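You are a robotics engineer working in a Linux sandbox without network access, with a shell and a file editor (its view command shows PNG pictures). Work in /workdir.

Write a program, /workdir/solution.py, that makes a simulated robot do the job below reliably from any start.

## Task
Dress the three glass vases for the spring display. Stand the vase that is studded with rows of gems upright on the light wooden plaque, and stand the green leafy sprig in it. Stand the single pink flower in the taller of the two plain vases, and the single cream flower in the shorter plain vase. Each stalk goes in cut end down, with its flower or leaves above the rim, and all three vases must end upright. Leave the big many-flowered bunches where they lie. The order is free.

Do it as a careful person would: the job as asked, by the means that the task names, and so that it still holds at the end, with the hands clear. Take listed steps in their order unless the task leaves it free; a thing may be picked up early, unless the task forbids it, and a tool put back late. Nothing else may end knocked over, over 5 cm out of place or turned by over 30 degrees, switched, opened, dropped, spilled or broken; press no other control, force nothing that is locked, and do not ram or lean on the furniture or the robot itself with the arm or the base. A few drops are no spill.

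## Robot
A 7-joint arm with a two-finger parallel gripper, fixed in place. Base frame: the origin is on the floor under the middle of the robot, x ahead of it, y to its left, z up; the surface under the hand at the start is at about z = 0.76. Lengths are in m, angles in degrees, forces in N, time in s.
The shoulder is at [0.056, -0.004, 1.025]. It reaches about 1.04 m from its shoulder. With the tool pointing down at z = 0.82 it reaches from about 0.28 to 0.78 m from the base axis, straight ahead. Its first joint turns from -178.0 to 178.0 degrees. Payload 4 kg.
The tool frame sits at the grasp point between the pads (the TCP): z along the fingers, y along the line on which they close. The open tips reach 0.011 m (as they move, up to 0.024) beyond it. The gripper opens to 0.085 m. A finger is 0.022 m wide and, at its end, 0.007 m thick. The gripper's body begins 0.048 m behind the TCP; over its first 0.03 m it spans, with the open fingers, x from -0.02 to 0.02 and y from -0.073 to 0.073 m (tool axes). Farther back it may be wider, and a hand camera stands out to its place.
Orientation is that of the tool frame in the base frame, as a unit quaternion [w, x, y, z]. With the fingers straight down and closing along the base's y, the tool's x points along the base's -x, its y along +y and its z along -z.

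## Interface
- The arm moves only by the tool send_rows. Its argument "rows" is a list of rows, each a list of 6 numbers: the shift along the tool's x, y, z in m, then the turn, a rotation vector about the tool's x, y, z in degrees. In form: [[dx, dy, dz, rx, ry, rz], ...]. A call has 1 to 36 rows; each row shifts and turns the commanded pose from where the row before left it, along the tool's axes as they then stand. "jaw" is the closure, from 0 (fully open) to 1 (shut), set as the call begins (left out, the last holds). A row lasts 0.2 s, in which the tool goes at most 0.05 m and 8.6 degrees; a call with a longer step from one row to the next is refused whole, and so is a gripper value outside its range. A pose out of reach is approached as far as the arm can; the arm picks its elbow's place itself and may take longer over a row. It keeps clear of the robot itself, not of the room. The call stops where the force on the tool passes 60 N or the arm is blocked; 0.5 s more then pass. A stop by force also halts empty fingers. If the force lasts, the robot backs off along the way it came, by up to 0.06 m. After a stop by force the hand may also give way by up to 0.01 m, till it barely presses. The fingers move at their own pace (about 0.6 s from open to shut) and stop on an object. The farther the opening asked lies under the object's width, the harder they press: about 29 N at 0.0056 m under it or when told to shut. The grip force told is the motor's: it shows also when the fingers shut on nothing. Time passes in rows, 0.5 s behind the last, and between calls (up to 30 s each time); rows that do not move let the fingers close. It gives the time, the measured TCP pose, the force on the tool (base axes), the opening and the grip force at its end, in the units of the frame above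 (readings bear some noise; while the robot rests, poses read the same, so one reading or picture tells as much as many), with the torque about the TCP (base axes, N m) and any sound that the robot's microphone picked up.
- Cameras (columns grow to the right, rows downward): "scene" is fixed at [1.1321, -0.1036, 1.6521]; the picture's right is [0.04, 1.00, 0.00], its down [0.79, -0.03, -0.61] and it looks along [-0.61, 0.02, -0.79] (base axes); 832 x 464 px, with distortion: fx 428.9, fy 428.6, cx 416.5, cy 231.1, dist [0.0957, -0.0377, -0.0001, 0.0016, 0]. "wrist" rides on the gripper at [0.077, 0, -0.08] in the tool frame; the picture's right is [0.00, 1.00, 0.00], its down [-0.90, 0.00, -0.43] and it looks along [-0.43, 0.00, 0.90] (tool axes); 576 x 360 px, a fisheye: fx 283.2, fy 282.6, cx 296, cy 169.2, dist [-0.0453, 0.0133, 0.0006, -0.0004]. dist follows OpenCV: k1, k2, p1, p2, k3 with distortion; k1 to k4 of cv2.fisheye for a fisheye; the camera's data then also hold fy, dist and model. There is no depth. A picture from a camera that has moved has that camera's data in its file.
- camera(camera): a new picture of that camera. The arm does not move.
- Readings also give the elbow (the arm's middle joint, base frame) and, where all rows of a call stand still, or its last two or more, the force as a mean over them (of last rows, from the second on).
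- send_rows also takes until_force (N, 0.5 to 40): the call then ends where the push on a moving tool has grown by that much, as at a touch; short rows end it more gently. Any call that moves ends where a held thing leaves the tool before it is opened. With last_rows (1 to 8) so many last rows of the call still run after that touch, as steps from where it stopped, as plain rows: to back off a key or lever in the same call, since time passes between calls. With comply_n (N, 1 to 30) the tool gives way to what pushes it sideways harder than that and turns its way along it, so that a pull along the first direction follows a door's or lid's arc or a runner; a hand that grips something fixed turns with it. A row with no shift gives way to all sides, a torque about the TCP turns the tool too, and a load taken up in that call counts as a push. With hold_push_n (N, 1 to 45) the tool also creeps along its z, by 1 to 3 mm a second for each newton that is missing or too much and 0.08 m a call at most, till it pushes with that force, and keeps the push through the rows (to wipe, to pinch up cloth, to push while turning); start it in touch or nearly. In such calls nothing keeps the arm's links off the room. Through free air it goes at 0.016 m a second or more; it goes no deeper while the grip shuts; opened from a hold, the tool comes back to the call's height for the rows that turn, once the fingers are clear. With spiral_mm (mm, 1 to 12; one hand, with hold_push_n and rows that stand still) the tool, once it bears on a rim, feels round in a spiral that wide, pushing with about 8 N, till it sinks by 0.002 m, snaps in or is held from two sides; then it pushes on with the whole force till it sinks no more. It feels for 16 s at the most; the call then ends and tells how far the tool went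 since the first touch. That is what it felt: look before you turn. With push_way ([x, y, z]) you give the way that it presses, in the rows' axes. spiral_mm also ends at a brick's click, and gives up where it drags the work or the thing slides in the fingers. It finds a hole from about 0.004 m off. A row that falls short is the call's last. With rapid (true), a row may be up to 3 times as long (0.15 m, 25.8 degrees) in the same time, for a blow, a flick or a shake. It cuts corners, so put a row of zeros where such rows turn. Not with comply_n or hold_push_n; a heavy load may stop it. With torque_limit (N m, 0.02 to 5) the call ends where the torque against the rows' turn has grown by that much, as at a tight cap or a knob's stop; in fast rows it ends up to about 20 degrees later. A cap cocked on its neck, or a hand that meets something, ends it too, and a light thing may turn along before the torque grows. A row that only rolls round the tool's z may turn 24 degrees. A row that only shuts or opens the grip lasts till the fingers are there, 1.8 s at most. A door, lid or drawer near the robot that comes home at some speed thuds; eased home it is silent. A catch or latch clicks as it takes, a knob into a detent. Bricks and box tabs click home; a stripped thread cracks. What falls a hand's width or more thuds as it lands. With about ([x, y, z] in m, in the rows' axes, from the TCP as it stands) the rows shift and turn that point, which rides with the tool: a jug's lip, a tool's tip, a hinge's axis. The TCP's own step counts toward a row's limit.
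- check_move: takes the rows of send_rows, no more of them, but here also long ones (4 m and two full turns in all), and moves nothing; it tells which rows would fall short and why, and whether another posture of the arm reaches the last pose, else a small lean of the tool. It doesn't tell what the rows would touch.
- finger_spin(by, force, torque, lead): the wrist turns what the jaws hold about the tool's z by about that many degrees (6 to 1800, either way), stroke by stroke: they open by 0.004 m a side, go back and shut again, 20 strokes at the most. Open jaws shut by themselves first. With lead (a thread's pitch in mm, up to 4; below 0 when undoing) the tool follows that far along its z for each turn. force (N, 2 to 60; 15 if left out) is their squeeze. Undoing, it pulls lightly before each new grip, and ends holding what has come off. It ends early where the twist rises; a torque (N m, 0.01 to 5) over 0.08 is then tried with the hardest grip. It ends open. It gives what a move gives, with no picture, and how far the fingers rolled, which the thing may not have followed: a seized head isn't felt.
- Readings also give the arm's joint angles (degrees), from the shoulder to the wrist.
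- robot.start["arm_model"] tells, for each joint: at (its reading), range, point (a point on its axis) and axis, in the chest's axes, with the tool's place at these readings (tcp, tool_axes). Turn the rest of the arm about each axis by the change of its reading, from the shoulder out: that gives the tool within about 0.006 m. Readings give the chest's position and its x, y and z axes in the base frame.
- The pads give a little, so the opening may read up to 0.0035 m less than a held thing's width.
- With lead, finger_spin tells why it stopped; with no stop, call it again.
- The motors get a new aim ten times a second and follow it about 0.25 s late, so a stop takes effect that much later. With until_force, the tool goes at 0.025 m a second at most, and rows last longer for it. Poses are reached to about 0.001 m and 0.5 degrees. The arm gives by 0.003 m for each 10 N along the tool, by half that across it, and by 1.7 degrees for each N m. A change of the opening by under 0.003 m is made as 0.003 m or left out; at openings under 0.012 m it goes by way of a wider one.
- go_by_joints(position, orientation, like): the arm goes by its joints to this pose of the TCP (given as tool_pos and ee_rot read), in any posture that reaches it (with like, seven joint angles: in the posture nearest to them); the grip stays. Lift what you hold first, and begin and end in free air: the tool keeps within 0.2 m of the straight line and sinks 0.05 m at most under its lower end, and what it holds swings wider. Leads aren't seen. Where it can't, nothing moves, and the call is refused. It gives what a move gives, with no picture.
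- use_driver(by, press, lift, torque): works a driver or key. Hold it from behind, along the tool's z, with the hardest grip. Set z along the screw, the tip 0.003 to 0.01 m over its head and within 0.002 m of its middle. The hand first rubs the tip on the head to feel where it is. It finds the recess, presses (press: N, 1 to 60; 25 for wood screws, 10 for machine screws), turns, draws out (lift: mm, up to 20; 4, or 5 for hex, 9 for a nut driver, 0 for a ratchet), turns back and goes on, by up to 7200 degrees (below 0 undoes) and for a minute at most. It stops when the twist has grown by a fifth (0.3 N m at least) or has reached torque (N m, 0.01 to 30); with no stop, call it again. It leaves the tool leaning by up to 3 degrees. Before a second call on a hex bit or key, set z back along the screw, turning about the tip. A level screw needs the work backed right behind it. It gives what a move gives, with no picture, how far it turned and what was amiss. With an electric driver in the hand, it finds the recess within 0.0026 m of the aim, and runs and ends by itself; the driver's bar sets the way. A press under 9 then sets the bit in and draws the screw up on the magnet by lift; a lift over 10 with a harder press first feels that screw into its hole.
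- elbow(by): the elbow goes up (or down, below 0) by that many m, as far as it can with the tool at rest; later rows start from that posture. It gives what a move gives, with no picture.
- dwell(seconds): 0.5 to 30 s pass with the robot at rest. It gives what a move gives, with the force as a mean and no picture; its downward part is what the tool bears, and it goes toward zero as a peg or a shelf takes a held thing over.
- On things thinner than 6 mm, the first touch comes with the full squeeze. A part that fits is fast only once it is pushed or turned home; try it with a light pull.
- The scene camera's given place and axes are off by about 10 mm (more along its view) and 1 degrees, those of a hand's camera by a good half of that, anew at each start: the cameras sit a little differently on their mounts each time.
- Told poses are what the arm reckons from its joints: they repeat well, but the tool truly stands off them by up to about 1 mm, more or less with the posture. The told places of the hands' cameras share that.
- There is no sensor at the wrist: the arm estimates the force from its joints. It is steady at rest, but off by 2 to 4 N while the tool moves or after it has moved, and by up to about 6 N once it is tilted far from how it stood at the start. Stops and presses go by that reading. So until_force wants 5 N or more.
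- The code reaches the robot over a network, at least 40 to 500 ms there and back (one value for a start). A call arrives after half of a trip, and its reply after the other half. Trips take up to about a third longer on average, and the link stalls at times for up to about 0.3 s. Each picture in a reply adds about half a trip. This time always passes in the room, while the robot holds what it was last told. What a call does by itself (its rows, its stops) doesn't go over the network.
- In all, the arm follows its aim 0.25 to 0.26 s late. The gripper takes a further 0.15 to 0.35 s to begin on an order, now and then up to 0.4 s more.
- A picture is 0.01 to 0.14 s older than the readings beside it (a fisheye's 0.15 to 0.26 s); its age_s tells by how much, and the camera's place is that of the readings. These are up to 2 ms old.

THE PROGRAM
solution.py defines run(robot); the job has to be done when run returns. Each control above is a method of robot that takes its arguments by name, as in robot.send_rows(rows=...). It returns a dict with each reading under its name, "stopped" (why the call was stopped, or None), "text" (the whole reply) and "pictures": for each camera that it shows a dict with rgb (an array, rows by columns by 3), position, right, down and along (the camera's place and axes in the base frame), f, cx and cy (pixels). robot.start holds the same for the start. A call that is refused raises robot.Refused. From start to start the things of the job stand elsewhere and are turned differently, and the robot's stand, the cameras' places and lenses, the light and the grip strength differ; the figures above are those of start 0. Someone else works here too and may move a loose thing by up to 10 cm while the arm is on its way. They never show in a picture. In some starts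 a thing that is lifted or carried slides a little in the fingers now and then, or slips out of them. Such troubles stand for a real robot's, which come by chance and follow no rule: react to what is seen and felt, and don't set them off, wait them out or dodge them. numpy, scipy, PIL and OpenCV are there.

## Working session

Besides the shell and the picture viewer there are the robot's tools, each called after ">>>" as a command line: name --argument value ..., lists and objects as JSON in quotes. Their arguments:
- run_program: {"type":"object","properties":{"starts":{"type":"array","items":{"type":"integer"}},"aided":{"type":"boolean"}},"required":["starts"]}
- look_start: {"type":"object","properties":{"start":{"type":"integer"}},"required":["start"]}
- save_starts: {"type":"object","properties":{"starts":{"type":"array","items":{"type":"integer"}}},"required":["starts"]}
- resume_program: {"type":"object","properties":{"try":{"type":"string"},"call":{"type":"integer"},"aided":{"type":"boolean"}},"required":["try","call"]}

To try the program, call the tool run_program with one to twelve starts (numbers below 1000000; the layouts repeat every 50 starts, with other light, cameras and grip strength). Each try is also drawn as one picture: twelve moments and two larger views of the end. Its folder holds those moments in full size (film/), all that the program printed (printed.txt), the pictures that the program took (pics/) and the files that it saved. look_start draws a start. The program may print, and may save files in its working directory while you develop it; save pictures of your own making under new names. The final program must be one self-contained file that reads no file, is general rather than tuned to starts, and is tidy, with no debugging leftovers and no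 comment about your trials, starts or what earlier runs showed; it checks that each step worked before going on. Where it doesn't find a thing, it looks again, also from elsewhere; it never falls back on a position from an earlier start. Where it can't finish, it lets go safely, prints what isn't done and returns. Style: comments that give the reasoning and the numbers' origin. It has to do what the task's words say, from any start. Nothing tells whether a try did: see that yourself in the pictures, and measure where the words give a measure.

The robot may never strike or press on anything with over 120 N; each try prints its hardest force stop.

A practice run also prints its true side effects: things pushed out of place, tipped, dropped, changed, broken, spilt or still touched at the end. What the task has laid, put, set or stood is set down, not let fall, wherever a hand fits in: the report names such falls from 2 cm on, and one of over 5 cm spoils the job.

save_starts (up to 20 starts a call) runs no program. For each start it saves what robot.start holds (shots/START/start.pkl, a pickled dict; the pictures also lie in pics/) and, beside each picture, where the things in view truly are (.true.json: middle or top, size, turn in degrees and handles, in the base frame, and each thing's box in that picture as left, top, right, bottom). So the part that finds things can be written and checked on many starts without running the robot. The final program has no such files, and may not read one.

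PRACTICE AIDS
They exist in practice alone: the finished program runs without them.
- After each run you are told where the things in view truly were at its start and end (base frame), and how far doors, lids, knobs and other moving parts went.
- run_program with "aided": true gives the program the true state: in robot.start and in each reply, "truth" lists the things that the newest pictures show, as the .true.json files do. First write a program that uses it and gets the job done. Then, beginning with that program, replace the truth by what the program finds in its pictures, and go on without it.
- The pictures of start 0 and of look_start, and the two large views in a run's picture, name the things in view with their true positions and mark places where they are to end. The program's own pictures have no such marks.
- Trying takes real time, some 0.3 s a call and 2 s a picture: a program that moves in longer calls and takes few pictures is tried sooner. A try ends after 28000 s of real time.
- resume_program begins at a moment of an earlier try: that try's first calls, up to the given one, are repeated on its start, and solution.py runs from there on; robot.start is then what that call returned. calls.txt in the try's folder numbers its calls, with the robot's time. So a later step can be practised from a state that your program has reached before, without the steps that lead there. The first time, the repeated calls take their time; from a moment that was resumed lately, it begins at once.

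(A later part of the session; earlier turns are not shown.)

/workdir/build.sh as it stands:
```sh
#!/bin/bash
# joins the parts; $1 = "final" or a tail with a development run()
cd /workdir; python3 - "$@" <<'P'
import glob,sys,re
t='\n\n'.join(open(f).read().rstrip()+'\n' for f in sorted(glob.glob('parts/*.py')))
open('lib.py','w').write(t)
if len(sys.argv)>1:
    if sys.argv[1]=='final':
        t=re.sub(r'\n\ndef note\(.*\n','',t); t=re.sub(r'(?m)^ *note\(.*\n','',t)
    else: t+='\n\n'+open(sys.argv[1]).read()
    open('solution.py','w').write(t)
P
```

>>> run_program --starts '[116,166]' --aided true

```text
start 116: the program ran to its end; ended at 587 s after 296 calls; force stops 0; side effects: none; picture: runs/018_start116/film.png
truly, at the start (base frame, m): jewelled vase middle [0.45, 0.033, 0.852], turned -108.0 degrees; wooden plaque middle [0.447, -0.184, 0.767], turned -18.0 degrees; magnolia stem middle [0.433, 0.243, 0.781], turned 88.0 degrees; short vase top [0.781, -0.113, 0.777], turned 174.0 degrees; magnolia stem middle [0.455, -0.403, 0.787], turned -163.0 degrees; green sprig middle [0.25, -0.47, 0.781], turned -90.0 degrees; gem vase top [0.448, 0.032, 0.776], turned -108.0 degrees; tripod leg middle [0.537, -0.282, 0.786], turned to -0.0 degrees (shut 0.0, open 62.0); table tripod middle [0.564, -0.216, 0.827], turned 8.0 degrees; tripod leg middle [0.521, -0.159, 0.786], turned to -0.0 degrees (shut 0.0, open 62.0); tripod leg middle [0.636, -0.206, 0.786], turned to -0.0 degrees (shut 0.0, open 62.0)
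truly, at the end (base frame, m): jewelled vase middle [0.449, -0.184, 0.866], turned -108.0 degrees; wooden plaque middle [0.447, -0.184, 0.767], turned -18.0 degrees; magnolia stem middle [0.792, -0.14, 0.928], turned -25.0 degrees; short vase top [0.781, -0.113, 0.777], turned 174.0 degrees; magnolia stem middle [0.912, -0.059, 0.934], turned 152.0 degrees; green sprig middle [0.486, -0.153, 0.939], turned -130.0 degrees; tripod leg middle [0.537, -0.282, 0.786], turned to -0.0 degrees (shut 0.0, open 62.0); table tripod middle [0.564, -0.216, 0.827], turned 8.0 degrees; tripod leg middle [0.521, -0.159, 0.786], turned to -0.0 degrees (shut 0.0, open 62.0)
truly, parts that move: tripod leg turns from 0 (shut) to 62 (open) degrees: -0 at the start, -0 to -0 on the way, -0 at the end; tripod leg turns from 0 (shut) to 62 (open) degrees: -0 at the start, -0 to -0 on the way, -0 at the end; tripod leg turns from 0 (shut) to 62 (open) degrees: -0 at the start, -0 to -0 on the way, -0 at the end; tripod leg turns from 0 (shut) to 62 (open) degrees: -0 at the start, -0 to -0 on the way, -0 at the end; loaded glue stick slides from 0 (shut) to 95 (open) mm: 0 at the start, 0 to 0 on the way, 0 at the end; glue gun trigger turns from 0 (shut) to 20 (open) degrees: -0 at the start, -0 to -0 on the way, -0 at the end; wire stand turns from 0 (shut) to 100 (open) degrees: -0 at the start, -0 to -0 on the way, -0 at the end; outlet switch turns from -12 (shut) to 12 (open) degrees: 12 at the start, 12 to 12 on the way, 12 at the end
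Done: all three vases are dressed.

start 166: the program ran to its end; ended at 518 s after 291 calls; force stops 0; side effects: none; picture: runs/018_start166/film.png
truly, at the start (base frame, m): jewelled vase middle [0.45, 0.033, 0.852], turned -108.0 degrees; wooden plaque middle [0.447, -0.184, 0.767], turned -18.0 degrees; magnolia stem middle [0.433, 0.243, 0.781], turned 88.0 degrees; short vase top [0.781, -0.113, 0.777], turned 174.0 degrees; magnolia stem middle [0.455, -0.403, 0.787], turned -163.0 degrees; green sprig middle [0.25, -0.47, 0.781], turned -90.0 degrees; gem vase top [0.448, 0.032, 0.776], turned -108.0 degrees; tripod leg middle [0.537, -0.282, 0.786], turned to -0.0 degrees (shut 0.0, open 62.0); table tripod middle [0.564, -0.216, 0.827], turned 8.0 degrees; tripod leg middle [0.521, -0.159, 0.786], turned to -0.0 degrees (shut 0.0, open 62.0); tripod leg middle [0.636, -0.206, 0.786], turned to -0.0 degrees (shut 0.0, open 62.0)
truly, at the end (base frame, m): jewelled vase middle [0.446, -0.185, 0.866], turned -109.0 degrees; wooden plaque middle [0.447, -0.184, 0.767], turned -18.0 degrees; magnolia stem middle [0.792, -0.14, 0.928], turned -22.0 degrees; short vase top [0.781, -0.113, 0.777], turned 174.0 degrees; magnolia stem middle [0.912, -0.059, 0.934], turned 152.0 degrees; green sprig middle [0.458, -0.151, 0.946], turned -153.0 degrees; table tripod middle [0.564, -0.216, 0.827], turned 8.0 degrees; tripod leg middle [0.537, -0.282, 0.786], turned to -0.0 degrees (shut 0.0, open 62.0); tripod leg middle [0.521, -0.159, 0.786], turned to -0.0 degrees (shut 0.0, open 62.0)
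truly, parts that move: tripod leg turns from 0 (shut) to 62 (open) degrees: -0 at the start, -0 to -0 on the way, -0 at the end; tripod leg turns from 0 (shut) to 62 (open) degrees: -0 at the start, -0 to -0 on the way, -0 at the end; tripod leg turns from 0 (shut) to 62 (open) degrees: -0 at the start, -0 to -0 on the way, -0 at the end; tripod leg turns from 0 (shut) to 62 (open) degrees: -0 at the start, -0 to -0 on the way, -0 at the end; loaded glue stick slides from 0 (shut) to 95 (open) mm: 0 at the start, 0 to 0 on the way, 0 at the end; glue gun trigger turns from 0 (shut) to 20 (open) degrees: -0 at the start, -0 to -0 on the way, -0 at the end; wire stand turns from 0 (shut) to 100 (open) degrees: -0 at the start, -0 to -0 on the way, -0 at the end
Done: all three vases are dressed.
```

```bash
cd /workdir && grep -h "far side" runs/018*/notes.txt; ls runs | tail -5; ./build.sh final && wc -l solution.py && python3 -c "import solution" && grep -n "note\|open(\|pickle\|start[0-9]\|trial" solution.py | head -30; awk 'length>120' solution.py | wc -l
```

```text
4 [85 190s] far side [(0.01960121048424025, 267.0), (0.01975775918665377, 75.0), (0.10180104319218904, 90.0)]
017_start121
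017_start124
017_start133
018_start116
018_start166
1462 solution.py
15:Lengths are in m, angles in degrees, forces in N; places are in the base frame unless noted.
357:        trials = rim + np.array(list(itertools.product(np.arange(-3, 4) * step, np.arange(-3, 4) * step, lifts)))
358:        scores = rim_score(views, trials)
359:        rim = trials[scores.argmax()]
591:    trials = np.array([(held - grip) @ turn([0, 1, 0], swivel) + grip + [0, 0, shift]
593:    points = p + trials[:, free] @ R.T
602:    return trials[score.argmax()], float(score.max())
0
```

```bash
cd /workdir && sed -n 1,420p solution.py
```

```text
"""Dress three glass vases: the gem vase goes on the plaque with the sprig in it, the pink flower
in the taller plain vase, and the cream flower in the shorter one.

There is no depth camera, so everything is located by laying many pictures over one another on
known levels above the table. The job goes in four steps:

1. Survey the table with the wrist camera, correct both cameras' mounts, and find the things.
2. Pinch the gem vase by its wall and set it on the plaque.
3. For each stem: grip it under the crown, turn it upright, measure how it hangs in the fingers,
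   lower it to the vase's floor and let it lean on the rim.
4. Look at every vase again, and repeat what does not hold.

Things may be moved or may slip at any time, so each is looked at just before it is touched, and
a step that goes wrong raises Setback and begins again from new pictures.
Lengths are in m, angles in degrees, forces in N; places are in the base frame unless noted.
"""

import itertools
from dataclasses import dataclass

import cv2
import numpy as np
from scipy import ndimage
from scipy.optimize import least_squares
from scipy.spatial.transform import Rotation

TABLE = 0.76                    # height of the table top, from the robot's data
CLUTTER = TABLE + 0.12          # about the top of the odds and ends within reach (tripod, bunches)
STALK_STEP = 0.002              # spacing of points along a stalk: about a pixel of the scene camera

# The things' own sizes, as measured on them.
RIM_RADIUS = 0.0405             # to the middle of the glass: all three vases are 0.084 across
VASE_FLOOR = 0.016              # thickness of a vase's bottom
GEM_PITCH = 0.021               # from one row of gems to the next
PLAQUE = (0.16, 0.10, 0.014)    # length, width, thickness
FLOWER_STALK = 0.277            # from the cut end to the calyx
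SPRIG_STALK = 0.21              # from the cut end to the fork
HEAD_OUT = 0.077                # how far from a vase's axis the head of a leaning stem hangs


# ---------------------------------------------------------------- geometry

UP = np.array([0.0, 0.0, 1.0])


def unit(v):
    """Vectors scaled to length 1."""
    v = np.asarray(v, float)
    return v / np.maximum(np.linalg.norm(v, axis=-1, keepdims=True), 1e-12)


def turn(axis, degrees):
    """Rotation matrix about an axis."""
    return Rotation.from_rotvec(unit(axis) * np.radians(degrees)).as_matrix()


def heading(degrees):
    """Level unit vector at that bearing from the base's x."""
    return np.array([np.cos(np.radians(degrees)), np.sin(np.radians(degrees)), 0.0])


def bearing(v):
    """The inverse of heading()."""
    return float(np.degrees(np.arctan2(v[1], v[0])))


def gap(a, b):
    """Level distance between two points."""
    return float(np.hypot(a[0] - b[0], a[1] - b[1]))


def at_height(p, z):
    """The point at height z over or under p."""
    return np.array([p[0], p[1], z], float)


def ramp(x, low, high):
    """A soft threshold: 0 up to `low`, 1 from `high` on."""
    return np.clip((x - low) / (high - low), 0, 1)


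def hand_axes(facing, lean=0.0):
    """Tool axes with the camera's side toward the bearing `facing` and the fingers
    swung that way by `lean` from straight down (90: level, camera on top)."""
    down = np.column_stack([heading(facing), -heading(facing + 90), -UP])
    return turn(down[:, 1], lean) @ down


# ---------------------------------------------------------------- cameras

class View:
    """One picture with its lens. `mount` is a correction (shift in m, rotation vector
    in rad, camera axes) that all pictures of one camera share."""

    def __init__(self, picture, mount):
        self.rgb = np.ascontiguousarray(picture["rgb"][..., :3])
        self.lens = picture
        self.fisheye = picture.get("model") == "fisheye"
        self.told_place = np.array(picture["position"], float)
        self.told_axes = np.column_stack([picture[k] for k in ("right", "down", "along")])
        self.mount = mount
        self.cache = {}
        rows, columns = np.indices(self.rgb.shape[:2])
        self.clear = np.full(rows.shape, 255, np.uint8)
        if self.fisheye:                               # its picture goes black 60 degrees off the axis
            self.clear[np.hypot(columns - picture["cx"], rows - picture["cy"]) > 0.98 * picture["f"]] = 0

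    @property
    def place(self):
        return self.told_place + self.told_axes @ self.mount[:3]

    @property
    def axes(self):
        return self.told_axes @ Rotation.from_rotvec(self.mount[3:]).as_matrix()

    def project(self, points):
        """Pixels of base-frame points; -1 for those the lens cannot see."""
        c = (np.asarray(points, float) - self.place) @ self.axes
        x, y, z = c[..., 0], c[..., 1], c[..., 2]
        k = list(self.lens.get("dist", [])) + [0.0] * 5
        if self.fisheye:
            r = np.maximum(np.hypot(x, y), 1e-9)
            t = np.arctan2(r, z)
            s = t * (1 + t**2 * (k[0] + t**2 * (k[1] + t**2 * (k[2] + t**2 * k[3])))) / r
            u, v, seen = x * s, y * s, t < 1.4
        else:
            x, y = x / np.maximum(z, 1e-6), y / np.maximum(z, 1e-6)
            seen = (z > 0) & (x * x + y * y < 1.6)     # beyond, the polynomial folds back
            x, y = np.where(seen, x, 0), np.where(seen, y, 0)
            r2 = x * x + y * y
            s = 1 + r2 * (k[0] + r2 * (k[1] + r2 * k[4]))
            u = x * s + 2 * k[2] * x * y + k[3] * (r2 + 2 * x * x)
            v = y * s + k[2] * (r2 + 2 * y * y) + 2 * k[3] * x * y
        f = self.lens["f"]
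        px = np.stack([u * f + self.lens["cx"], v * self.lens.get("fy", f) + self.lens["cy"]], -1)
        return np.where(seen[..., None], px, -1.0)

    def camera_rays(self, pixels):
        """Unit rays through the pixels, in the camera's axes."""
        f = self.lens["f"]
        K = np.array([[f, 0, self.lens["cx"]], [0, self.lens.get("fy", f), self.lens["cy"]], [0, 0, 1]])
        px = np.asarray(pixels, float).reshape(-1, 1, 2)
        undistort = cv2.fisheye.undistortPoints if self.fisheye else cv2.undistortPoints
        flat = undistort(px, K, np.array(self.lens.get("dist", [0.0] * 4), float)).reshape(-1, 2)
        return unit(np.column_stack([flat, np.ones(len(flat))]))

    def hit(self, rays, z):
        """Where rays (camera axes) meet the level z."""
        d, o = rays @ self.axes.T, self.place
        return o + d * ((z - o[2]) / np.minimum(d[:, 2], -1e-3))[:, None]

    def sample(self, image, points):
        """An image of this view read off at base-frame points (a 2-D array of them)."""
        px = self.project(points).astype(np.float32)
        return cv2.remap(image, px[..., 0], px[..., 1], cv2.INTER_LINEAR)

    def sees(self, points):
        """Whether points lie in the picture and are not behind the robot."""
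        return self.sample(self.clear, points) > 254

    def hide(self, points):
        """Mark the outline of these points as blocked by the robot."""
        px = self.project(points)
        px = px[(px != -1).any(1)]
        if len(px) > 2:
            cv2.fillConvexPoly(self.clear, cv2.convexHull(np.clip(px, -4000, 4000).astype(np.int32)), 0)


class Grid:
    """Square raster over the table; rows run along x, columns along y."""

    def __init__(self, centre, half, step):
        self.step, self.n = step, 2 * int(round(half / step)) + 1
        self.corner = np.asarray(centre, float)[:2] - step * (self.n // 2)

    def place(self, cells, z):
        """The points of these cells at height z."""
        xy = self.corner + self.step * np.asarray(cells, float)
        return np.concatenate([xy, np.broadcast_to(z, xy.shape[:-1])[..., None]], -1)

    def level(self, z):
        """The points of all cells at height z."""
        return self.place(np.stack(np.indices((self.n, self.n)), -1), z)


def cached(make):
    """Keeps the image that is made from a view with that view."""
    def image_of(view):
        if make not in view.cache:
            view.cache[make] = make(view).astype(np.float32)
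        return view.cache[make]
    return image_of


def log_colours(view):
    """Red, green and blue as logarithms, so that their differences don't depend on the light's
    strength. The blur and the offset keep the grain of dark parts down."""
    return np.log(cv2.GaussianBlur(view.rgb.astype(np.float32), (0, 0), 0.7) + 15).transpose(2, 0, 1)


def blend(views, image_of, points):
    """Mean over the views of an image made from each, at these points. What truly lies there shows
    sharply and all else is smeared. A view counts by its pixels per metre, about 400 for a usual one."""
    total, weights = 0, 0
    for view in views:
        ray = view.place - points
        weight = view.sees(points) * view.lens["f"] * np.maximum(ray[..., 2], 0) / (ray**2).sum(-1)
        total, weights = total + weight * view.sample(image_of(view), points), weights + weight
    return (total / (weights + 20)).astype(np.float32)


def matches(first, second, grid, reach):
    """Pairs of cells, up to `reach` apart, that show the same spot in two top-down pictures.
    Patches are correlated, and a parabola through the peak gives the fraction of a cell."""
    (a, a_ok, corners), (b, b_ok, _) = first, second
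    half, found = 10, []
    far = half + reach
    for i, j in corners:
        if min(i, j) < far or max(i, j) >= grid.n - far or not b_ok[i, j]:
            continue
        score = cv2.matchTemplate(b[i - far:i + far + 1, j - far:j + far + 1],
                                  a[i - half:i + half + 1, j - half:j + half + 1], cv2.TM_CCOEFF_NORMED)
        u, v = np.unravel_index(score.argmax(), score.shape)
        if score[u, v] < 0.75 or min(u, v) == 0 or max(u, v) == 2 * reach:
            continue
        fine = [0.5 * (lo - hi) / min(lo + hi - 2 * score[u, v], -1e-6) for lo, hi in
                ((score[u - 1, v], score[u + 1, v]), (score[u, v - 1], score[u, v + 1]))]
        found.append([i, j, i + u - reach + fine[0], j + v - reach + fine[1]])
    return np.array(found).reshape(-1, 2, 2)


def calibrate(views, centre):
    """Correct both cameras' mounts in place, so that the flat pattern on the table falls
    on the same spots from all views. The hand's known moves fix the frame. Returns the
    number of spots that agree within 2 mm, for the wrist and for the scene camera."""
    grid = Grid(centre, 0.75, 0.0025)
    level = grid.level(TABLE)
    mounts = [next(v.mount for v in views if v.fisheye == kind) for kind in (True, False)]
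    spread = np.array([0.006] * 3 + [0.011] * 3 + [0.012] * 3 + [0.018] * 3)   # the mounts' stated errors
    agree = [0, 0]
    for wrist_reach, scene_reach in ((10, 26), (4, 8), (3, 3)):     # at first, what those errors come to on the table
        flats = []
        for view in views:
            grey = np.log(view.sample(cv2.cvtColor(view.rgb, cv2.COLOR_RGB2GRAY), level) + np.float32(25))
            grey = cv2.GaussianBlur(grey, (0, 0), 0.8)
            steep = unit(view.place - level)[..., 2] > 0.55
            ok = cv2.erode((view.sees(level) & steep).astype(np.uint8), np.ones((23, 23), np.uint8))
            corners = cv2.goodFeaturesToTrack(grey, 160, 0.02, 12, mask=ok, blockSize=9)
            flats.append((grey, ok, [] if corners is None else corners[:, 0, ::-1].astype(int)))
        pairs = []
        for a, b in itertools.combinations(range(len(views)), 2):
            if not (views[a].fisheye or views[b].fisheye):
                continue
            reach = wrist_reach if views[a].fisheye and views[b].fisheye else scene_reach
            cells = matches(flats[a], flats[b], grid, reach)
            if len(cells):
                pairs.append([(views[k], views[k].camera_rays(views[k].project(grid.place(cells[:, n], TABLE))))
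                              for n, k in enumerate((a, b))])
        if not pairs:
            break

        def misses(x):
            mounts[0][:], mounts[1][:] = x[:6], x[6:]
            return [(va.hit(ra, TABLE) - vb.hit(rb, TABLE))[:, :2] for (va, ra), (vb, rb) in pairs]

        x = np.concatenate(mounts)
        for scale in (0.02, 0.006, 0.002, 0.001):   # ever stricter: raised things and the floor drop out
            if scale <= scene_reach * grid.step:
                x = least_squares(lambda x: np.append(np.vstack(misses(x)), 0.001 * x / spread), x,
                                  loss="cauchy", f_scale=scale, x_scale=spread, max_nfev=12).x
        agree = [0, 0]
        for ((va, _), (vb, _)), miss in zip(pairs, misses(x)):
            agree[not (va.fisheye and vb.fisheye)] += int((np.linalg.norm(miss, axis=1) < 0.002).sum())
    return agree


# ---------------------------------------------------------------- finding the vases

@dataclass
class Vase:
    """A vase as it was last seen."""
    rim: np.ndarray         # middle of the rim
    score: float            # how clearly the rim showed, 0 to 1
    base: float = TABLE     # height of what it stands on
    leaning: float = None   # bearing toward which its stem leans; None while it is empty
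    picture: View = None    # the scene camera's, from when it was last checked
    alarms: int = 0         # how often it has seemed to be gone from this place

    @property
    def floor(self):
        return self.base + VASE_FLOOR

    @property
    def filled(self):
        return self.leaning is not None


@cached
def line_field(view):
    """Thin lines in a picture, light or dark (clear glass shows either way): per pixel
    their strength, capped at 1, times cos and sin of twice the angle of their normal."""
    grey = np.log(view.rgb.astype(np.float32) + 30)
    yy, xx, xy = (ndimage.gaussian_filter(grey, (1.2, 1.2, 0), order=(*o, 0)) for o in ((2, 0), (0, 2), (1, 1)))
    field = (np.sign(xx + yy) * np.stack([xx - yy, 2 * xy])).mean(3).transpose(1, 2, 0)
    size = np.linalg.norm(field, axis=2, keepdims=True)
    grain = np.percentile(size[view.clear > 0], 30)     # at least that much of a picture is plain
    return np.ascontiguousarray(field / np.sqrt(size**2 + (4 * grain)**2) * (view.clear[..., None] > 0))


RING = RIM_RADIUS * np.array([heading(angle) for angle in np.arange(0, 360, 7.5)])


def rim_support(view, rims):
    """For rims with these middles: the mean of the line field along them, and the share in view."""
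    px = view.project(rims[:, None] + RING).astype(np.float32)
    along = unit(np.roll(px, -1, 1) - np.roll(px, 1, 1))
    field = cv2.remap(line_field(view), px[..., 0], px[..., 1], cv2.INTER_LINEAR)
    seen = cv2.remap(view.clear, px[..., 0], px[..., 1], cv2.INTER_LINEAR) > 254
    fit = field[..., 0] * (along[..., 1]**2 - along[..., 0]**2) - field[..., 1] * 2 * along[..., 0] * along[..., 1]
    steep = np.clip(4 * (unit(view.place - rims)[:, 2] - 0.3), 0, 1)     # seen edge-on, a rim tells little
    return steep * (fit * seen).mean(1), steep * seen.mean(1)


def rim_score(views, rims):
    """How clearly these rims show in all views together: about 0.5 for glass, under 0.25 for chance."""
    support, share = np.array([rim_support(view, rims) for view in views]).transpose(1, 0, 2)
    return support.sum(0) / (share.sum(0) + 0.15 * len(views))    # a glimpse in one view of many counts less


def rim_votes(views, grid, z):
    """rim_score for a whole raster at one height, roughly, as a convolution."""
    level = grid.level(z)
    k = int(RIM_RADIUS / grid.step) + 3
    i, j = np.mgrid[-k:k + 1, -k:k + 1] * grid.step
    ring = np.exp(-0.5 * ((np.hypot(i, j) - RIM_RADIUS) / (0.5 * grid.step))**2)
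    ring /= ring.sum()
    total, share = np.zeros(level.shape[:2], complex), np.zeros(level.shape[:2])
    for view in views:
        px = view.project(level).astype(np.float32)
        field = cv2.remap(line_field(view), px[..., 0], px[..., 1], cv2.INTER_LINEAR)
        field = field[..., 0] + 1j * field[..., 1]
        normal = np.sqrt(field)
        on_table = [d[..., 0] * normal.real + d[..., 1] * normal.imag for d in np.gradient(px, axis=(0, 1))]
        weight = np.clip(4 * (unit(view.place - level)[..., 2] - 0.3), 0, 1)
        total += weight * np.abs(field) * np.exp(2j * np.arctan2(on_table[1], on_table[0]))
        share += weight * (cv2.remap(view.clear, px[..., 0], px[..., 1], cv2.INTER_LINEAR) > 254)
    twice = 2 * np.arctan2(j, i)
    votes = (cv2.filter2D(total.real.copy(), -1, ring * np.cos(twice))
             + cv2.filter2D(total.imag.copy(), -1, ring * np.sin(twice)))
    return votes / (cv2.filter2D(share, -1, ring) + 0.15 * len(views))


def fit_rim(views, rim, rise):
    """The best rim near this one; its height may change by up to about `rise`."""
    for step in (0.002, 0.001, 0.0005):
        lifts = np.arange(-4, 5) * rise / 6 * step / 0.002 if rise else [0]
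        trials = rim + np.array(list(itertools.product(np.arange(-3, 4) * step, np.arange(-3, 4) * step, lifts)))
        scores = rim_score(views, trials)
        rim = trials[scores.argmax()]
    return Vase(rim, float(scores.max()))


def find_vases(views, centre, half, heights, count):
    """The clearest rims within `half` of the centre, best first. Only at its true height
    does a rim fall on one circle from all views, which sets it off from the table's pattern."""
    grid = Grid(centre, half + RIM_RADIUS, 0.0025)
    votes = np.array([rim_votes(views, grid, z) for z in heights])
    best, level = votes.max(0), grid.level(0.0)
    rise = 0.012 if len(heights) > 1 else 0
    vases = []
    for _ in range(count):
        i, j = np.unravel_index(best.argmax(), best.shape)
        vases.append(fit_rim(views, at_height(level[i, j], heights[votes[:, i, j].argmax()]), rise))
        best[np.linalg.norm(level - level[i, j], axis=2) < 2 * RIM_RADIUS] = -1
    return sorted(vases, key=lambda vase: -vase.score)


def gem_rows(views, vase):
    """How strongly the wall repeats itself from one row of gems to the next (about 0.2 with gems,
    about 0 for plain glass), and the bearing of the studded side."""
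    angle, z = np.meshgrid(np.arange(0, 360, 3.0), np.arange(0.018, 0.113, 0.001))      # the studded band
    out = np.stack([np.cos(np.radians(angle)), np.sin(np.radians(angle)), 0 * z], -1)
    wall = at_height(vase.rim, TABLE) + out * (0.040 + 0.027 * z)[..., None] + z[..., None] * UP  # it flares
    pitch, total, weights = round(GEM_PITCH / 0.001), np.zeros(angle.shape[1]), 0.3
    for view in views:
        grey = np.log(view.sample(cv2.cvtColor(view.rgb, cv2.COLOR_RGB2GRAY), wall) + np.float32(30))
        ripple = grey - ndimage.gaussian_filter1d(grey, pitch / 3, axis=0)
        ripple /= np.sqrt(ndimage.uniform_filter1d(ripple**2, pitch, axis=0) + 0.01**2)
        repeats = np.mean([(ripple[lag:] * ripple[:-lag]).mean(0) for lag in (pitch, 2 * pitch)], 0)
        weight = view.sees(wall).all(0) * (unit(view.place - wall) * out).sum(-1).mean(0)**2    # face on is best
        total, weights = total + weight * repeats, weights + weight
    side = ndimage.uniform_filter1d(total / weights, 40, mode="wrap")     # the gems cover a third of the round
    return float(side.max()), float(angle[0, side.argmax()])


# ---------------------------------------------------------------- finding the plaque

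@cached
def wood(view):
    """Light wood: bright and yellowish. The floor and the cloth's gold are redder, the marble is white."""
    r, g, b = log_colours(view)
    return ramp(g, np.log(105), np.log(140)) * ramp(g - r, -0.34, -0.24) * ramp(g - b, 0.05, 0.16)


def find_plaque(views, centre, half):
    """Middle of the best plaque-sized patch of light wood within `half` of the centre, and its share
    of wood less that of its surroundings: about 0.8, or 0.5 with a vase in front. Coarse, then fine."""
    angles, fit = np.arange(0, 180, 6.0), 0.0
    for step in (0.005, 0.0015):
        grid = Grid(centre, half + 0.11, step)      # 0.11: half its diagonal, and the surroundings
        flat = blend(views, wood, grid.level(TABLE + PLAQUE[2]))
        k = int(0.11 / step)
        offsets = np.stack([*np.mgrid[-k:k + 1, -k:k + 1] * step, np.zeros((2 * k + 1,) * 2)], -1)
        fits = []
        for angle in angles:
            beyond = np.maximum(np.abs(offsets @ heading(angle)) - PLAQUE[0] / 2,
                                np.abs(offsets @ heading(angle + 90)) - PLAQUE[1] / 2)
            inside, around = beyond < 0, (beyond >= 0) & (beyond < 0.015)
            fits.append(cv2.filter2D(flat, -1, inside / inside.sum() - around / around.sum())[k:-k, k:-k])
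        a, i, j = np.unravel_index(np.argmax(fits), np.shape(fits))
```

```bash
cd /workdir && sed -n 420,830p solution.py
```

```text
        a, i, j = np.unravel_index(np.argmax(fits), np.shape(fits))
        centre, fit = grid.place([i + k, j + k], TABLE + PLAQUE[2]), float(fits[a][i, j])
        half, angles = 0.01, angles[a] + np.arange(-6, 7, 2.0)
    return centre, fit


# ---------------------------------------------------------------- finding the stems

@dataclass
class Stem:
    """A stem that lies on the table."""
    leafy: bool             # the sprig, else a flower
    stalk: np.ndarray       # points of the stalk, STALK_STEP apart, from the cut end to the crown
    score: float            # how much greener it is than what lies beside it
    pink: float             # pinkness of the petals: about 0.15 for pink, -0.1 for cream

    def at(self, length):
        """Point of the stalk that far from the cut end, and the stalk's way there."""
        i = int(np.clip(round(length / STALK_STEP), 1, len(self.stalk) - 1))
        return self.stalk[i], unit(self.stalk[i] - self.stalk[i - 1])

    @property
    def length(self):
        return STALK_STEP * (len(self.stalk) - 1)


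@cached
def greenness(view):
    """Green above both red and blue, counted from the picture's own greys to undo its colour cast."""
    r, g, b = log_colours(view)
    excess = g - np.maximum(r, b)
    return excess - min(np.percentile(excess[view.clear > 0], 88), 0.05)


@cached
def green(view):
    """Greenness, about 0.2 on a stalk, with all that is not green at 0."""
    return np.clip(greenness(view), 0, 0.4)


@cached
def pale(view):
    """Petals: light and with little colour."""
    r, g, b = log_colours(view)
    return (ramp(g, np.log(85), np.log(125)) * ramp(b - r, -0.65, -0.45)        # not dark, not gold,
            * ramp(r - b, -0.15, -0.05) * ramp(r - g, -0.12, -0.06))            # not blue, not green


@cached
def rosy(view):
    """Pink has less green than lies halfway between its red and blue; cream has more."""
    r, g, b = log_colours(view)
    return np.clip(r + b - 2 * g, -0.3, 0.3)


def stalk_seeds(views, centre, half, count):
    """Point and bearing of the clearest 0.12 m pieces of thin green line, low over the table."""
    grid = Grid(centre, half, 0.003)
    heights = TABLE + np.array([0.005, 0.015, 0.025, 0.035])    # a head props its stalk up
    disc = cv2.getStructuringElement(cv2.MORPH_ELLIPSE, (7, 7))
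    thin = np.array([cv2.morphologyEx(blend(views, green, grid.level(z)), cv2.MORPH_TOPHAT, disc) for z in heights])
    offsets = np.stack([*np.mgrid[-22:23, -22:23] * grid.step, np.zeros((45, 45))], -1)
    angles, lines = np.arange(0, 180, 5.0), []
    for angle in angles:
        across, piece = offsets @ heading(angle + 90) / 0.002, np.abs(offsets @ heading(angle)) < 0.06
        bar, sides = piece * np.exp(-0.5 * across**2), piece * np.exp(-0.5 * (np.abs(across) - 7)**2)
        kernel = bar / bar.sum() - sides / sides.sum()      # bare on both sides, unlike a stalk in a bunch
        lines.append([cv2.filter2D(np.minimum(flat, 0.15), -1, kernel) for flat in thin])
    lines = np.array(lines)
    best, level, seeds = lines.max((0, 1)), grid.level(0.0), []
    while len(seeds) < count and best.max() > 0.025:
        i, j = np.unravel_index(best.argmax(), best.shape)
        a, h = np.unravel_index(lines[..., i, j].argmax(), lines.shape[:2])
        seeds.append((at_height(level[i, j], heights[h]), angles[a]))
        off = level - level[i, j]
        best[(np.abs(off @ heading(angles[a])) < 0.16) & (np.abs(off @ heading(angles[a] + 90)) < 0.025)] = 0
    return seeds


def trace_stalk(views, seed, angle):
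    """Follow a stalk both ways from a seed. It is a parabola in plan and in height; each view
    shows it a little aside, and least squares turns that into its place and height.
    Returns the curve, which runs on beyond the ends, the ends' indices, and its contrast."""
    ahead, aside = heading(angle), heading(angle + 90)
    s, t = np.arange(-0.40, 0.40, STALK_STEP), np.arange(-0.016, 0.0161, 0.001)
    powers = np.column_stack([s**0, s / 0.1, (s / 0.1)**2])
    ridge = np.exp(-0.5 * (np.arange(-9, 10) / 3)**2) * (1 - (np.arange(-9, 10) / 3)**2)
    stiffness = np.diag([0, 0, 0.05, 0.02, 0.03, 0.6])     # weak pull toward straight and level
    shape, middle = np.zeros(6), len(s) // 2
    first, last = middle - 25, middle + 25
    for _ in range(7):
        curve = seed + np.outer(s, ahead) + np.outer(powers @ shape[:3], aside) + np.outer(powers @ shape[3:], UP)
        strip = curve[:, None] + t[:, None] * aside
        rows, targets = [stiffness], [-stiffness @ shape]
        for view in views:
            response = ndimage.convolve1d(view.sample(green(view), strip), ridge, axis=1)[first:last, 6:-6]
            ray = curve[first:last] - view.place
            offset, slant = t[6:-6][response.argmax(1)], (ray @ aside) / np.minimum(ray[:, 2], -0.05)
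            weight = (view.sees(strip)[first:last].all(1) * np.clip(response.max(1), 0, 0.5)
                      / (1 + (offset / 0.005)**2) / (1 + slant**2))[:, None]
            rows.append(weight * np.hstack([powers[first:last], -slant[:, None] * powers[first:last]]))
            targets.append(weight[:, 0] * offset)
        shape += np.linalg.lstsq(np.vstack(rows), np.concatenate(targets), rcond=None)[0]
        flat = blend(views, green, strip)
        bare = flat[:, 14:19].mean(1) - np.maximum(flat[:, 6:10].mean(1), flat[:, 23:27].mean(1))
        contrast = float(np.median(bare[first:last]))
        # It ends where it falls under a third of its contrast for good, and grows by 0.05 m a round.
        gain = np.minimum(bare / max(contrast, 0.01), 0.8) - 0.35
        first = max(middle - int(np.cumsum(gain[middle::-1]).argmax()), first - 25, 60)
        last = min(middle + int(np.cumsum(gain[middle:]).argmax()), last + 25, len(s) - 61)
        if last - first < 30:
            break
    return curve, first, last, contrast


def crown(views, curve, end):
    """What lies beyond index `end` of a curve: the shares of a thickening (calyx or fork), of
    petals and of leaves, and the pinkness of the petals' base, where the colour is deepest."""
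    ahead = unit(curve[end] - curve[end - 10])
    aside = unit(np.cross(UP, ahead))

    def patch(image_of, near, far, half, rise=0.0):
        s, t = np.meshgrid(np.arange(near, far, 0.002), np.arange(-half, half + 0.001, 0.002))
        return blend(views, image_of, curve[end] + s[..., None] * ahead + t[..., None] * aside + rise * UP)

    return dict(thick=(patch(green, 0.002, 0.022, 0.012) > 0.06).mean(),
                petals=patch(pale, 0.03, 0.06, 0.02, 0.015).mean(),
                leaves=(patch(green, 0.03, 0.10, 0.03, 0.005) > 0.08).mean(),
                pink=np.percentile(patch(rosy, 0.008, 0.044, 0.012, 0.01), 85))


def find_stems(views, centre, half):
    """The single flowers and the sprig that lie within `half` of the centre, clearest first.
    Each has a long bare stalk with a crown at one end; the bunches have no bare one."""
    stems = []
    for seed, angle in stalk_seeds(views, centre, half, 9):
        if any(np.linalg.norm((stem.stalk - seed)[:, :2], axis=1).min() < 0.025 for stem in stems):
            continue
        curve, first, last, contrast = trace_stalk(views, seed, angle)
        if (last - first) * STALK_STEP < 0.14 or contrast < 0.06:
            continue
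        ends = [(curve, first, last), (curve[::-1], len(curve) - 1 - last, len(curve) - 1 - first)]
        crowns = [crown(views, line, end) for line, _, end in ends]
        # A cut end that points at something pale is told from a head by the stalk's rise to the head.
        flowers = [c["petals"] > 0.35 and c["leaves"] < 0.3 and line[end, 2] > line[start, 2] + 0.012
                   and (end - start) * STALK_STEP > 0.2 for c, (line, start, end) in zip(crowns, ends)]
        sprigs = [c["thick"] * c["leaves"] * (c["thick"] > 0.5 and c["leaves"] > 0.3) for c in crowns]
        if not any(flowers + sprigs):
            continue
        k = int(np.argmax(flowers if any(flowers) else sprigs))
        line, start, end = ends[k]
        steps = round((FLOWER_STALK if any(flowers) else SPRIG_STALK) / STALK_STEP)
        if abs(end - start - steps) * STALK_STEP > 0.012:     # the trace ran on into a leaf, or faded
            start = max(end - steps, 0)
        if all(gap(stem.stalk[-1], line[end]) > 0.04 for stem in stems):
            stems.append(Stem(not any(flowers), line[start:end + 1], contrast, float(crowns[k]["pink"])))
    return sorted(stems, key=lambda stem: -stem.score)


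def stalk_shows(view, stem):
    """Whether the bare stalk, as far as this view can see it, is still within 5 mm of where it was found."""
    aside = unit(np.cross(UP, stem.stalk[-1] - stem.stalk[0]))
    strip = stem.stalk[5:-15, None] + np.arange(-0.005, 0.0051, 0.001)[:, None] * aside
    along = view.sample(green(view), strip).max(1)[view.sees(strip).all(1)]
    return len(along) > 20 and (along > 0.3 * stem.score).mean() > 0.85


def refit_held(view, p, R, held):
    """The held stalk (tool axes) as this picture shows it, and how clearly (0 to 1). The pads keep
    it in their plane, where it can swivel and shift, so one view from the side is enough."""
    grip, free = held[np.abs(held[:, 0]).argmin()], held[:, 0] < -0.02
    trials = np.array([(held - grip) @ turn([0, 1, 0], swivel) + grip + [0, 0, shift]
                       for swivel in np.arange(-50, 50.1, 0.5) for shift in (0, -0.002, 0.002, -0.004, 0.004)])
    points = p + trials[:, free] @ R.T
    aside = 0.007 * unit(np.cross(np.gradient(points, axis=1), points - view.place))    # it is 5 mm thick
    seen, ridge = view.sees(points - aside) & view.sees(points + aside), -np.inf
    # It is greener than what lies behind it, or, seen against the light, darker.
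    for image in (greenness(view) / 0.08, -log_colours(view)[0] / 0.3):
        middle, left, right = (view.sample(image, points + k * aside) for k in (0, -1, 1))
        ridge = np.maximum(ridge, middle - np.maximum(left, right))
    ridge = np.maximum(ridge / (np.abs(ridge) + 1), -0.2)       # levels off, so that the whole length counts
    score = (ridge * seen).sum(1) / np.maximum(seen.sum(1), 0.5 * free.sum())
    return trials[score.argmax()], float(score.max())


def stalk_in(views, vase):
    """How green the best line from a vase's floor up over its rim is (about 0.7 with a stalk in it,
    0.15 without), and the bearing that it leans to. By the geometric mean of the views, a stalk
    that is only behind the glass fails."""
    feet = np.array([at_height(vase.rim, vase.floor) + out * heading(b)
                     for out in (0.005, 0.016, 0.026) for b in range(0, 360, 20)])
    ways = np.arange(0, 360, 4.0)
    rests = vase.rim + (RIM_RADIUS - 0.005) * np.array([heading(b) for b in ways])
    lines = feet[:, None, None] + np.linspace(0.2, 1.15, 40)[:, None] * (rests[:, None] - feet[:, None, None])
    lines, scores = lines.reshape(-1, 40, 3), []
    for view in views:
        seen = view.sees(lines)
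        shown = view.sample(cv2.dilate(green(view), np.ones((5, 5), np.uint8)), lines)
        scores.append((np.minimum(shown / 0.1, 1) * seen).sum(1) / np.maximum(seen.sum(1), 20))
    score = np.prod(scores, 0) ** (1 / len(scores))
    return float(score.max()), float(ways[score.argmax() % len(ways)])


# ---------------------------------------------------------------- the arm's kinematics

class Kinematics:
    """Forward and inverse kinematics from robot.start["arm_model"], for many postures at once."""

    def __init__(self, start):
        model = start["arm_model"]
        origin, chest = np.array(start["chest position"]), np.array(start["chest axes"])
        self.zero = np.array(model["at"], float)
        self.low, self.high = np.array(model["range"], float).T
        self.low[1] = -22       # leaning back farther, the elbow would swing round behind, by the mast
        self.points = origin + np.array(model["point"]) @ chest
        self.axes = unit(np.array(model["axis"]) @ chest)
        self.tcp = origin + np.array(model["tcp"]) @ chest
        self.tool = Rotation.from_matrix((np.array(model["tool_axes"]) @ chest).T).as_matrix()

    def forward(self, q):
        """TCP, tool axes, and each joint's point and axis, for rows of joint angles."""
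        change = np.radians(np.atleast_2d(q) - self.zero)
        R, t = np.tile(np.eye(3), (len(change), 1, 1)), np.zeros((len(change), 3))
        points, axes = [], []
        for j, (point, axis) in enumerate(zip(self.points, self.axes)):
            points.append(R @ point + t)
            axes.append(R @ axis)
            R = R @ Rotation.from_rotvec(change[:, j, None] * axis).as_matrix()
            t = points[-1] - R @ point
        return R @ self.tcp + t, R @ self.tool, np.stack(points, 1), np.stack(axes, 1)

    def inverse(self, p, R, seeds, rounds=40):
        """Damped least squares from each seed; the postures and which of them reach the pose."""
        q = np.array(np.atleast_2d(seeds), float)
        for _ in range(rounds + 1):
            tcp, tool, points, axes = self.forward(q)
            twist = Rotation.from_matrix(R @ tool.transpose(0, 2, 1)).as_rotvec()
            miss = np.hstack([p - tcp, 0.3 * twist])          # 0.3 m: wrist to TCP
            reached = np.linalg.norm(miss, axis=1) < 5e-4
            if reached.all():
                break
            J = np.concatenate([np.cross(axes, tcp[:, None] - points), 0.3 * axes], 2)
            JJ = J.transpose(0, 2, 1) @ J + 2e-4 * np.eye(6)
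            step = np.degrees(J @ np.linalg.solve(JJ, miss[..., None]))[..., 0]
            step *= np.minimum(1, 25 / np.maximum(np.abs(step).max(1, keepdims=True), 1e-9))
            q = np.where(reached[:, None], q, np.clip(q + step, self.low, self.high))
        return q, reached

    def margin(self, q):
        """Degrees to the nearest end of a joint's range."""
        return np.minimum(q - self.low, self.high - q).min(-1)


# ---------------------------------------------------------------- the robot's own bulk

def box(xs, ys, zs):
    """Points over a box: enough of them that its outline stays true through a fisheye."""
    return np.array(list(itertools.product(*(np.linspace(*ends, 4) for ends in (xs, ys, zs)))))


def finger_boxes(width):
    """Pads and links as the wrist camera sees them (tool axes), with 3 mm to spare."""
    tip, y = 0.027 - 0.013 * (width / 0.085) ** 2, width / 2
    parts = [box((-0.014, 0.014), (y - 0.004, y + 0.016), (tip - 0.045, tip)),
             box((-0.022, 0.022), (y - 0.004, y + 0.036), (tip - 0.06, tip - 0.036)),
             box((-0.022, 0.022), (0.3 * y, y + 0.036), (-0.06, tip - 0.056))]
    palm = box((-0.022, 0.022), (-0.04, 0.04), (-0.06, -0.046))
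    return parts + [part * [1, -1, 1] for part in parts] + [palm]


# Balls (x, y, z, radius; tool axes) that wrap the hand: fingers, their links, the box on its
# back, the two cameras, and the barrel up to the wrist. Measured in the scene camera's picture.
HAND = np.array([(0, 0.025, 0.005, 0.018), (0, -0.025, 0.005, 0.018), (0, 0.05, -0.045, 0.025),
                 (0, -0.05, -0.045, 0.025), (-0.035, 0, -0.09, 0.03), (0.08, 0, -0.095, 0.028),
                 (0.055, 0, -0.15, 0.045)] + [(0, 0, -z, 0.048) for z in np.arange(0.11, 0.32, 0.05)])
# Points on the hand's back, which is its underside when it holds a stalk upright: pads, links and box.
HAND_BACK = np.vstack([box((-0.011, -0.011), (-0.033, 0.033), (-0.02, 0.024)),
                       box((-0.02, -0.02), (-0.06, 0.06), (-0.078, -0.03)),
                       box((-0.065, -0.065), (-0.03, 0.03), (-0.12, -0.078))])
NO_LOAD = np.zeros((0, 4))
MAST = (-0.06, 0.17, 0.035, 2.0)        # the robot's own camera mast: x, y, radius, top


def body_balls(kin, q, load):
    """Middles and radii of balls round the upper arm (5), the forearm (4), the hand and its load."""
    tcp, tool, joints, _ = kin.forward(q)
    carried = np.vstack([HAND, load])
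    upper = [joints[:, 1] + s * (joints[:, 3] - joints[:, 1]) for s in np.linspace(0, 1, 5)]
    fore = [joints[:, 3] + s * (joints[:, 5] - joints[:, 3]) for s in np.linspace(0.2, 0.8, 4)]
    middles = np.concatenate([np.stack(upper + fore, 1), tcp[:, None] + carried[:, :3] @ tool.transpose(0, 2, 1)], 1)
    return middles, np.append(np.full(9, 0.06), carried[:, 3])


def clearance(kin, q, load, posts, floor):
    """For each posture, the least room to upright cylinders (x, y, radius, top), to the
    level `floor`, and between the hand with its load and the robot's own upper arm."""
    middles, radii = body_balls(kin, q, load)
    room = (middles[:, 5:, 2] - radii[5:] - floor).min(1)
    for x, y, radius, top in [MAST, *posts]:
        out, over = np.hypot(middles[..., 0] - x, middles[..., 1] - y) - radius, middles[..., 2] - top
        room = np.minimum(room, (np.hypot(np.maximum(out, 0), np.maximum(over, 0)) - radii).min(1))
    apart = np.linalg.norm(middles[:, 9:, None] - middles[:, None, :3], axis=3) - radii[9:, None] - 0.06
    return np.minimum(room, apart.min((1, 2)))


def in_sight(view, points, middles, radii):
    """Whether points lie in a camera's picture with none of these balls in front of them."""
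    ray, off = unit(view.place - points)[:, None], middles - points[:, None]
    along = (off * ray).sum(-1, keepdims=True)
    hidden = (along[..., 0] > 0) & (np.linalg.norm(off - along * ray, axis=-1) < radii)
    return view.sees(points[None])[0] & ~hidden.any(1)


# ---------------------------------------------------------------- moving

class Setback(Exception):
    """A step did not work out; the job looks again and tries anew."""


class Arm:
    """The robot's controls in base-frame terms, with the last readings."""

    def __init__(self, robot):
        self.robot = robot
        self.kin = Kinematics(robot.start)
        self.mounts = {"wrist": np.zeros(6), "scene": np.zeros(6)}
        self.random = np.random.default_rng(0)
        self.load = NO_LOAD         # balls round what the hand holds, tool axes
        self.holding = None         # and its name
        self.read(robot.start)
        eye = View(robot.start["pictures"]["wrist"], self.mounts["wrist"])
        self.eye_place, self.eye_axes = self.R.T @ (eye.place - self.p), self.R.T @ eye.axes

    def read(self, reply):
        """Take over a reply's readings; returns why its move was stopped, or None."""
        w, x, y, z = reply["ee_rot"]
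        self.p, self.R = np.array(reply["tool_pos"], float), Rotation.from_quat([x, y, z, w]).as_matrix()
        self.q = np.array(reply["joint angles"], float)
        self.width = reply["gripper_width"]
        if self.holding and self.width < 0.0015:        # the thinnest stalk reads 0.0023
            lost, self.holding, self.load = self.holding, None, NO_LOAD
            raise Setback(f"the {lost} slipped out of the fingers")
        return reply["stopped"]

    def view(self, camera):
        """A new picture, with the robot's own parts marked."""
        view = View(self.robot.camera(camera=camera)["pictures"][camera], self.mounts[camera])
        if camera == "wrist":
            for part in finger_boxes(self.width):
                view.hide(self.p + part @ self.R.T)
        middles, radii = body_balls(self.kin, self.q, self.load[-1:])
        first = len(radii) - len(self.load[-1:]) if camera == "wrist" else 0
        for middle, radius in zip(middles[0, first:], radii[first:]):
            view.hide(middle + 0.9 * radius * unit(box((-1, 1), (-1, 1), (-1, 1))))
        return view

    def views(self):
        """New pictures of both cameras."""
        return [self.view("wrist"), self.view("scene")]

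    def jaw(self, opening):
        """Set the opening; four still rows cover the fingers' delay and travel. Returns what stopped them."""
        closure = float(np.clip(1 - opening / 0.085, 0, 1))
        return self.read(self.robot.send_rows(rows=[[0.0] * 6] * 4, jaw=closure))

    def release(self, opening):
        """Let go on purpose."""
        self.holding, self.load = None, NO_LOAD
        self.jaw(opening)

    def line(self, p, R=None, speed=0.15, **options):
        """Straight to a pose, in calls of up to 36 rows of 0.2 s and 5 degrees; returns why it
        stopped early, or None."""
        R = self.R if R is None else R
        for _ in range(12):
            shift, twist = p - self.p, Rotation.from_matrix(self.R.T @ R).as_rotvec(degrees=True)
            n = int(max(np.linalg.norm(shift) / (0.2 * speed), np.linalg.norm(twist) / 5)) + 1
            steps = Rotation.from_rotvec(np.outer(np.arange(min(n, 36)), twist / n), degrees=True).as_matrix()
            rows = [[*map(float, (self.R @ step).T @ shift / n), *map(float, twist / n)] for step in steps]
            stopped = self.read(self.robot.send_rows(rows=rows, **options))
            if stopped or n <= 36:
                return stopped
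        return "fell short"

    def glide(self, p, R=None, speed=0.15, **options):
        """A straight move that has to arrive."""
        stopped = self.line(p, R, speed, **options)
        if not stopped and np.linalg.norm(p - self.p) > 0.002:
            stopped = self.line(p, R, speed, **options)
        if stopped or np.linalg.norm(p - self.p) > 0.006:
            raise Setback(f"a straight move did not arrive ({stopped})")

    def choose(self, options, posts, floor, least=0.008, load=None):
        """Options are (cost, poses): the first pose is reached by the joints, the rest in straight
        lines. Returns (poses, first posture) for those that the arm can follow with `least` room to
        the posts and the floor, best first. Each is tried from the present posture and six others."""
        if not options:
            return []
        load, seeds, owner = self.load if load is None else load, [], []
        for k, (_, poses) in enumerate(options):
            wrist = poses[0][0] - 0.31 * poses[0][1][:, 2]
            toward = bearing(wrist - self.kin.points[1])
            seeds += [self.q] + [[toward + swing, 30, swing, 80, 0, bend, roll] for swing, bend, roll in
                                 ((0, 60, 0), (0, -50, 0), (0, 60, 120), (0, 60, -120), (40, 30, 0), (-40, 30, 0))]
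            owner += [k] * 7
        q, owner = np.array(seeds, float), np.array(owner)
        good, room, margin, first = np.ones(len(q), bool), np.full(len(q), 1.0), np.full(len(q), 180.0), None
        for n in range(len(options[0][1])):
            p, R = (np.array([poses[n][i] for _, poses in options])[owner] for i in (0, 1))
            live, before = np.flatnonzero(good), q.copy()
            if not len(live):
```

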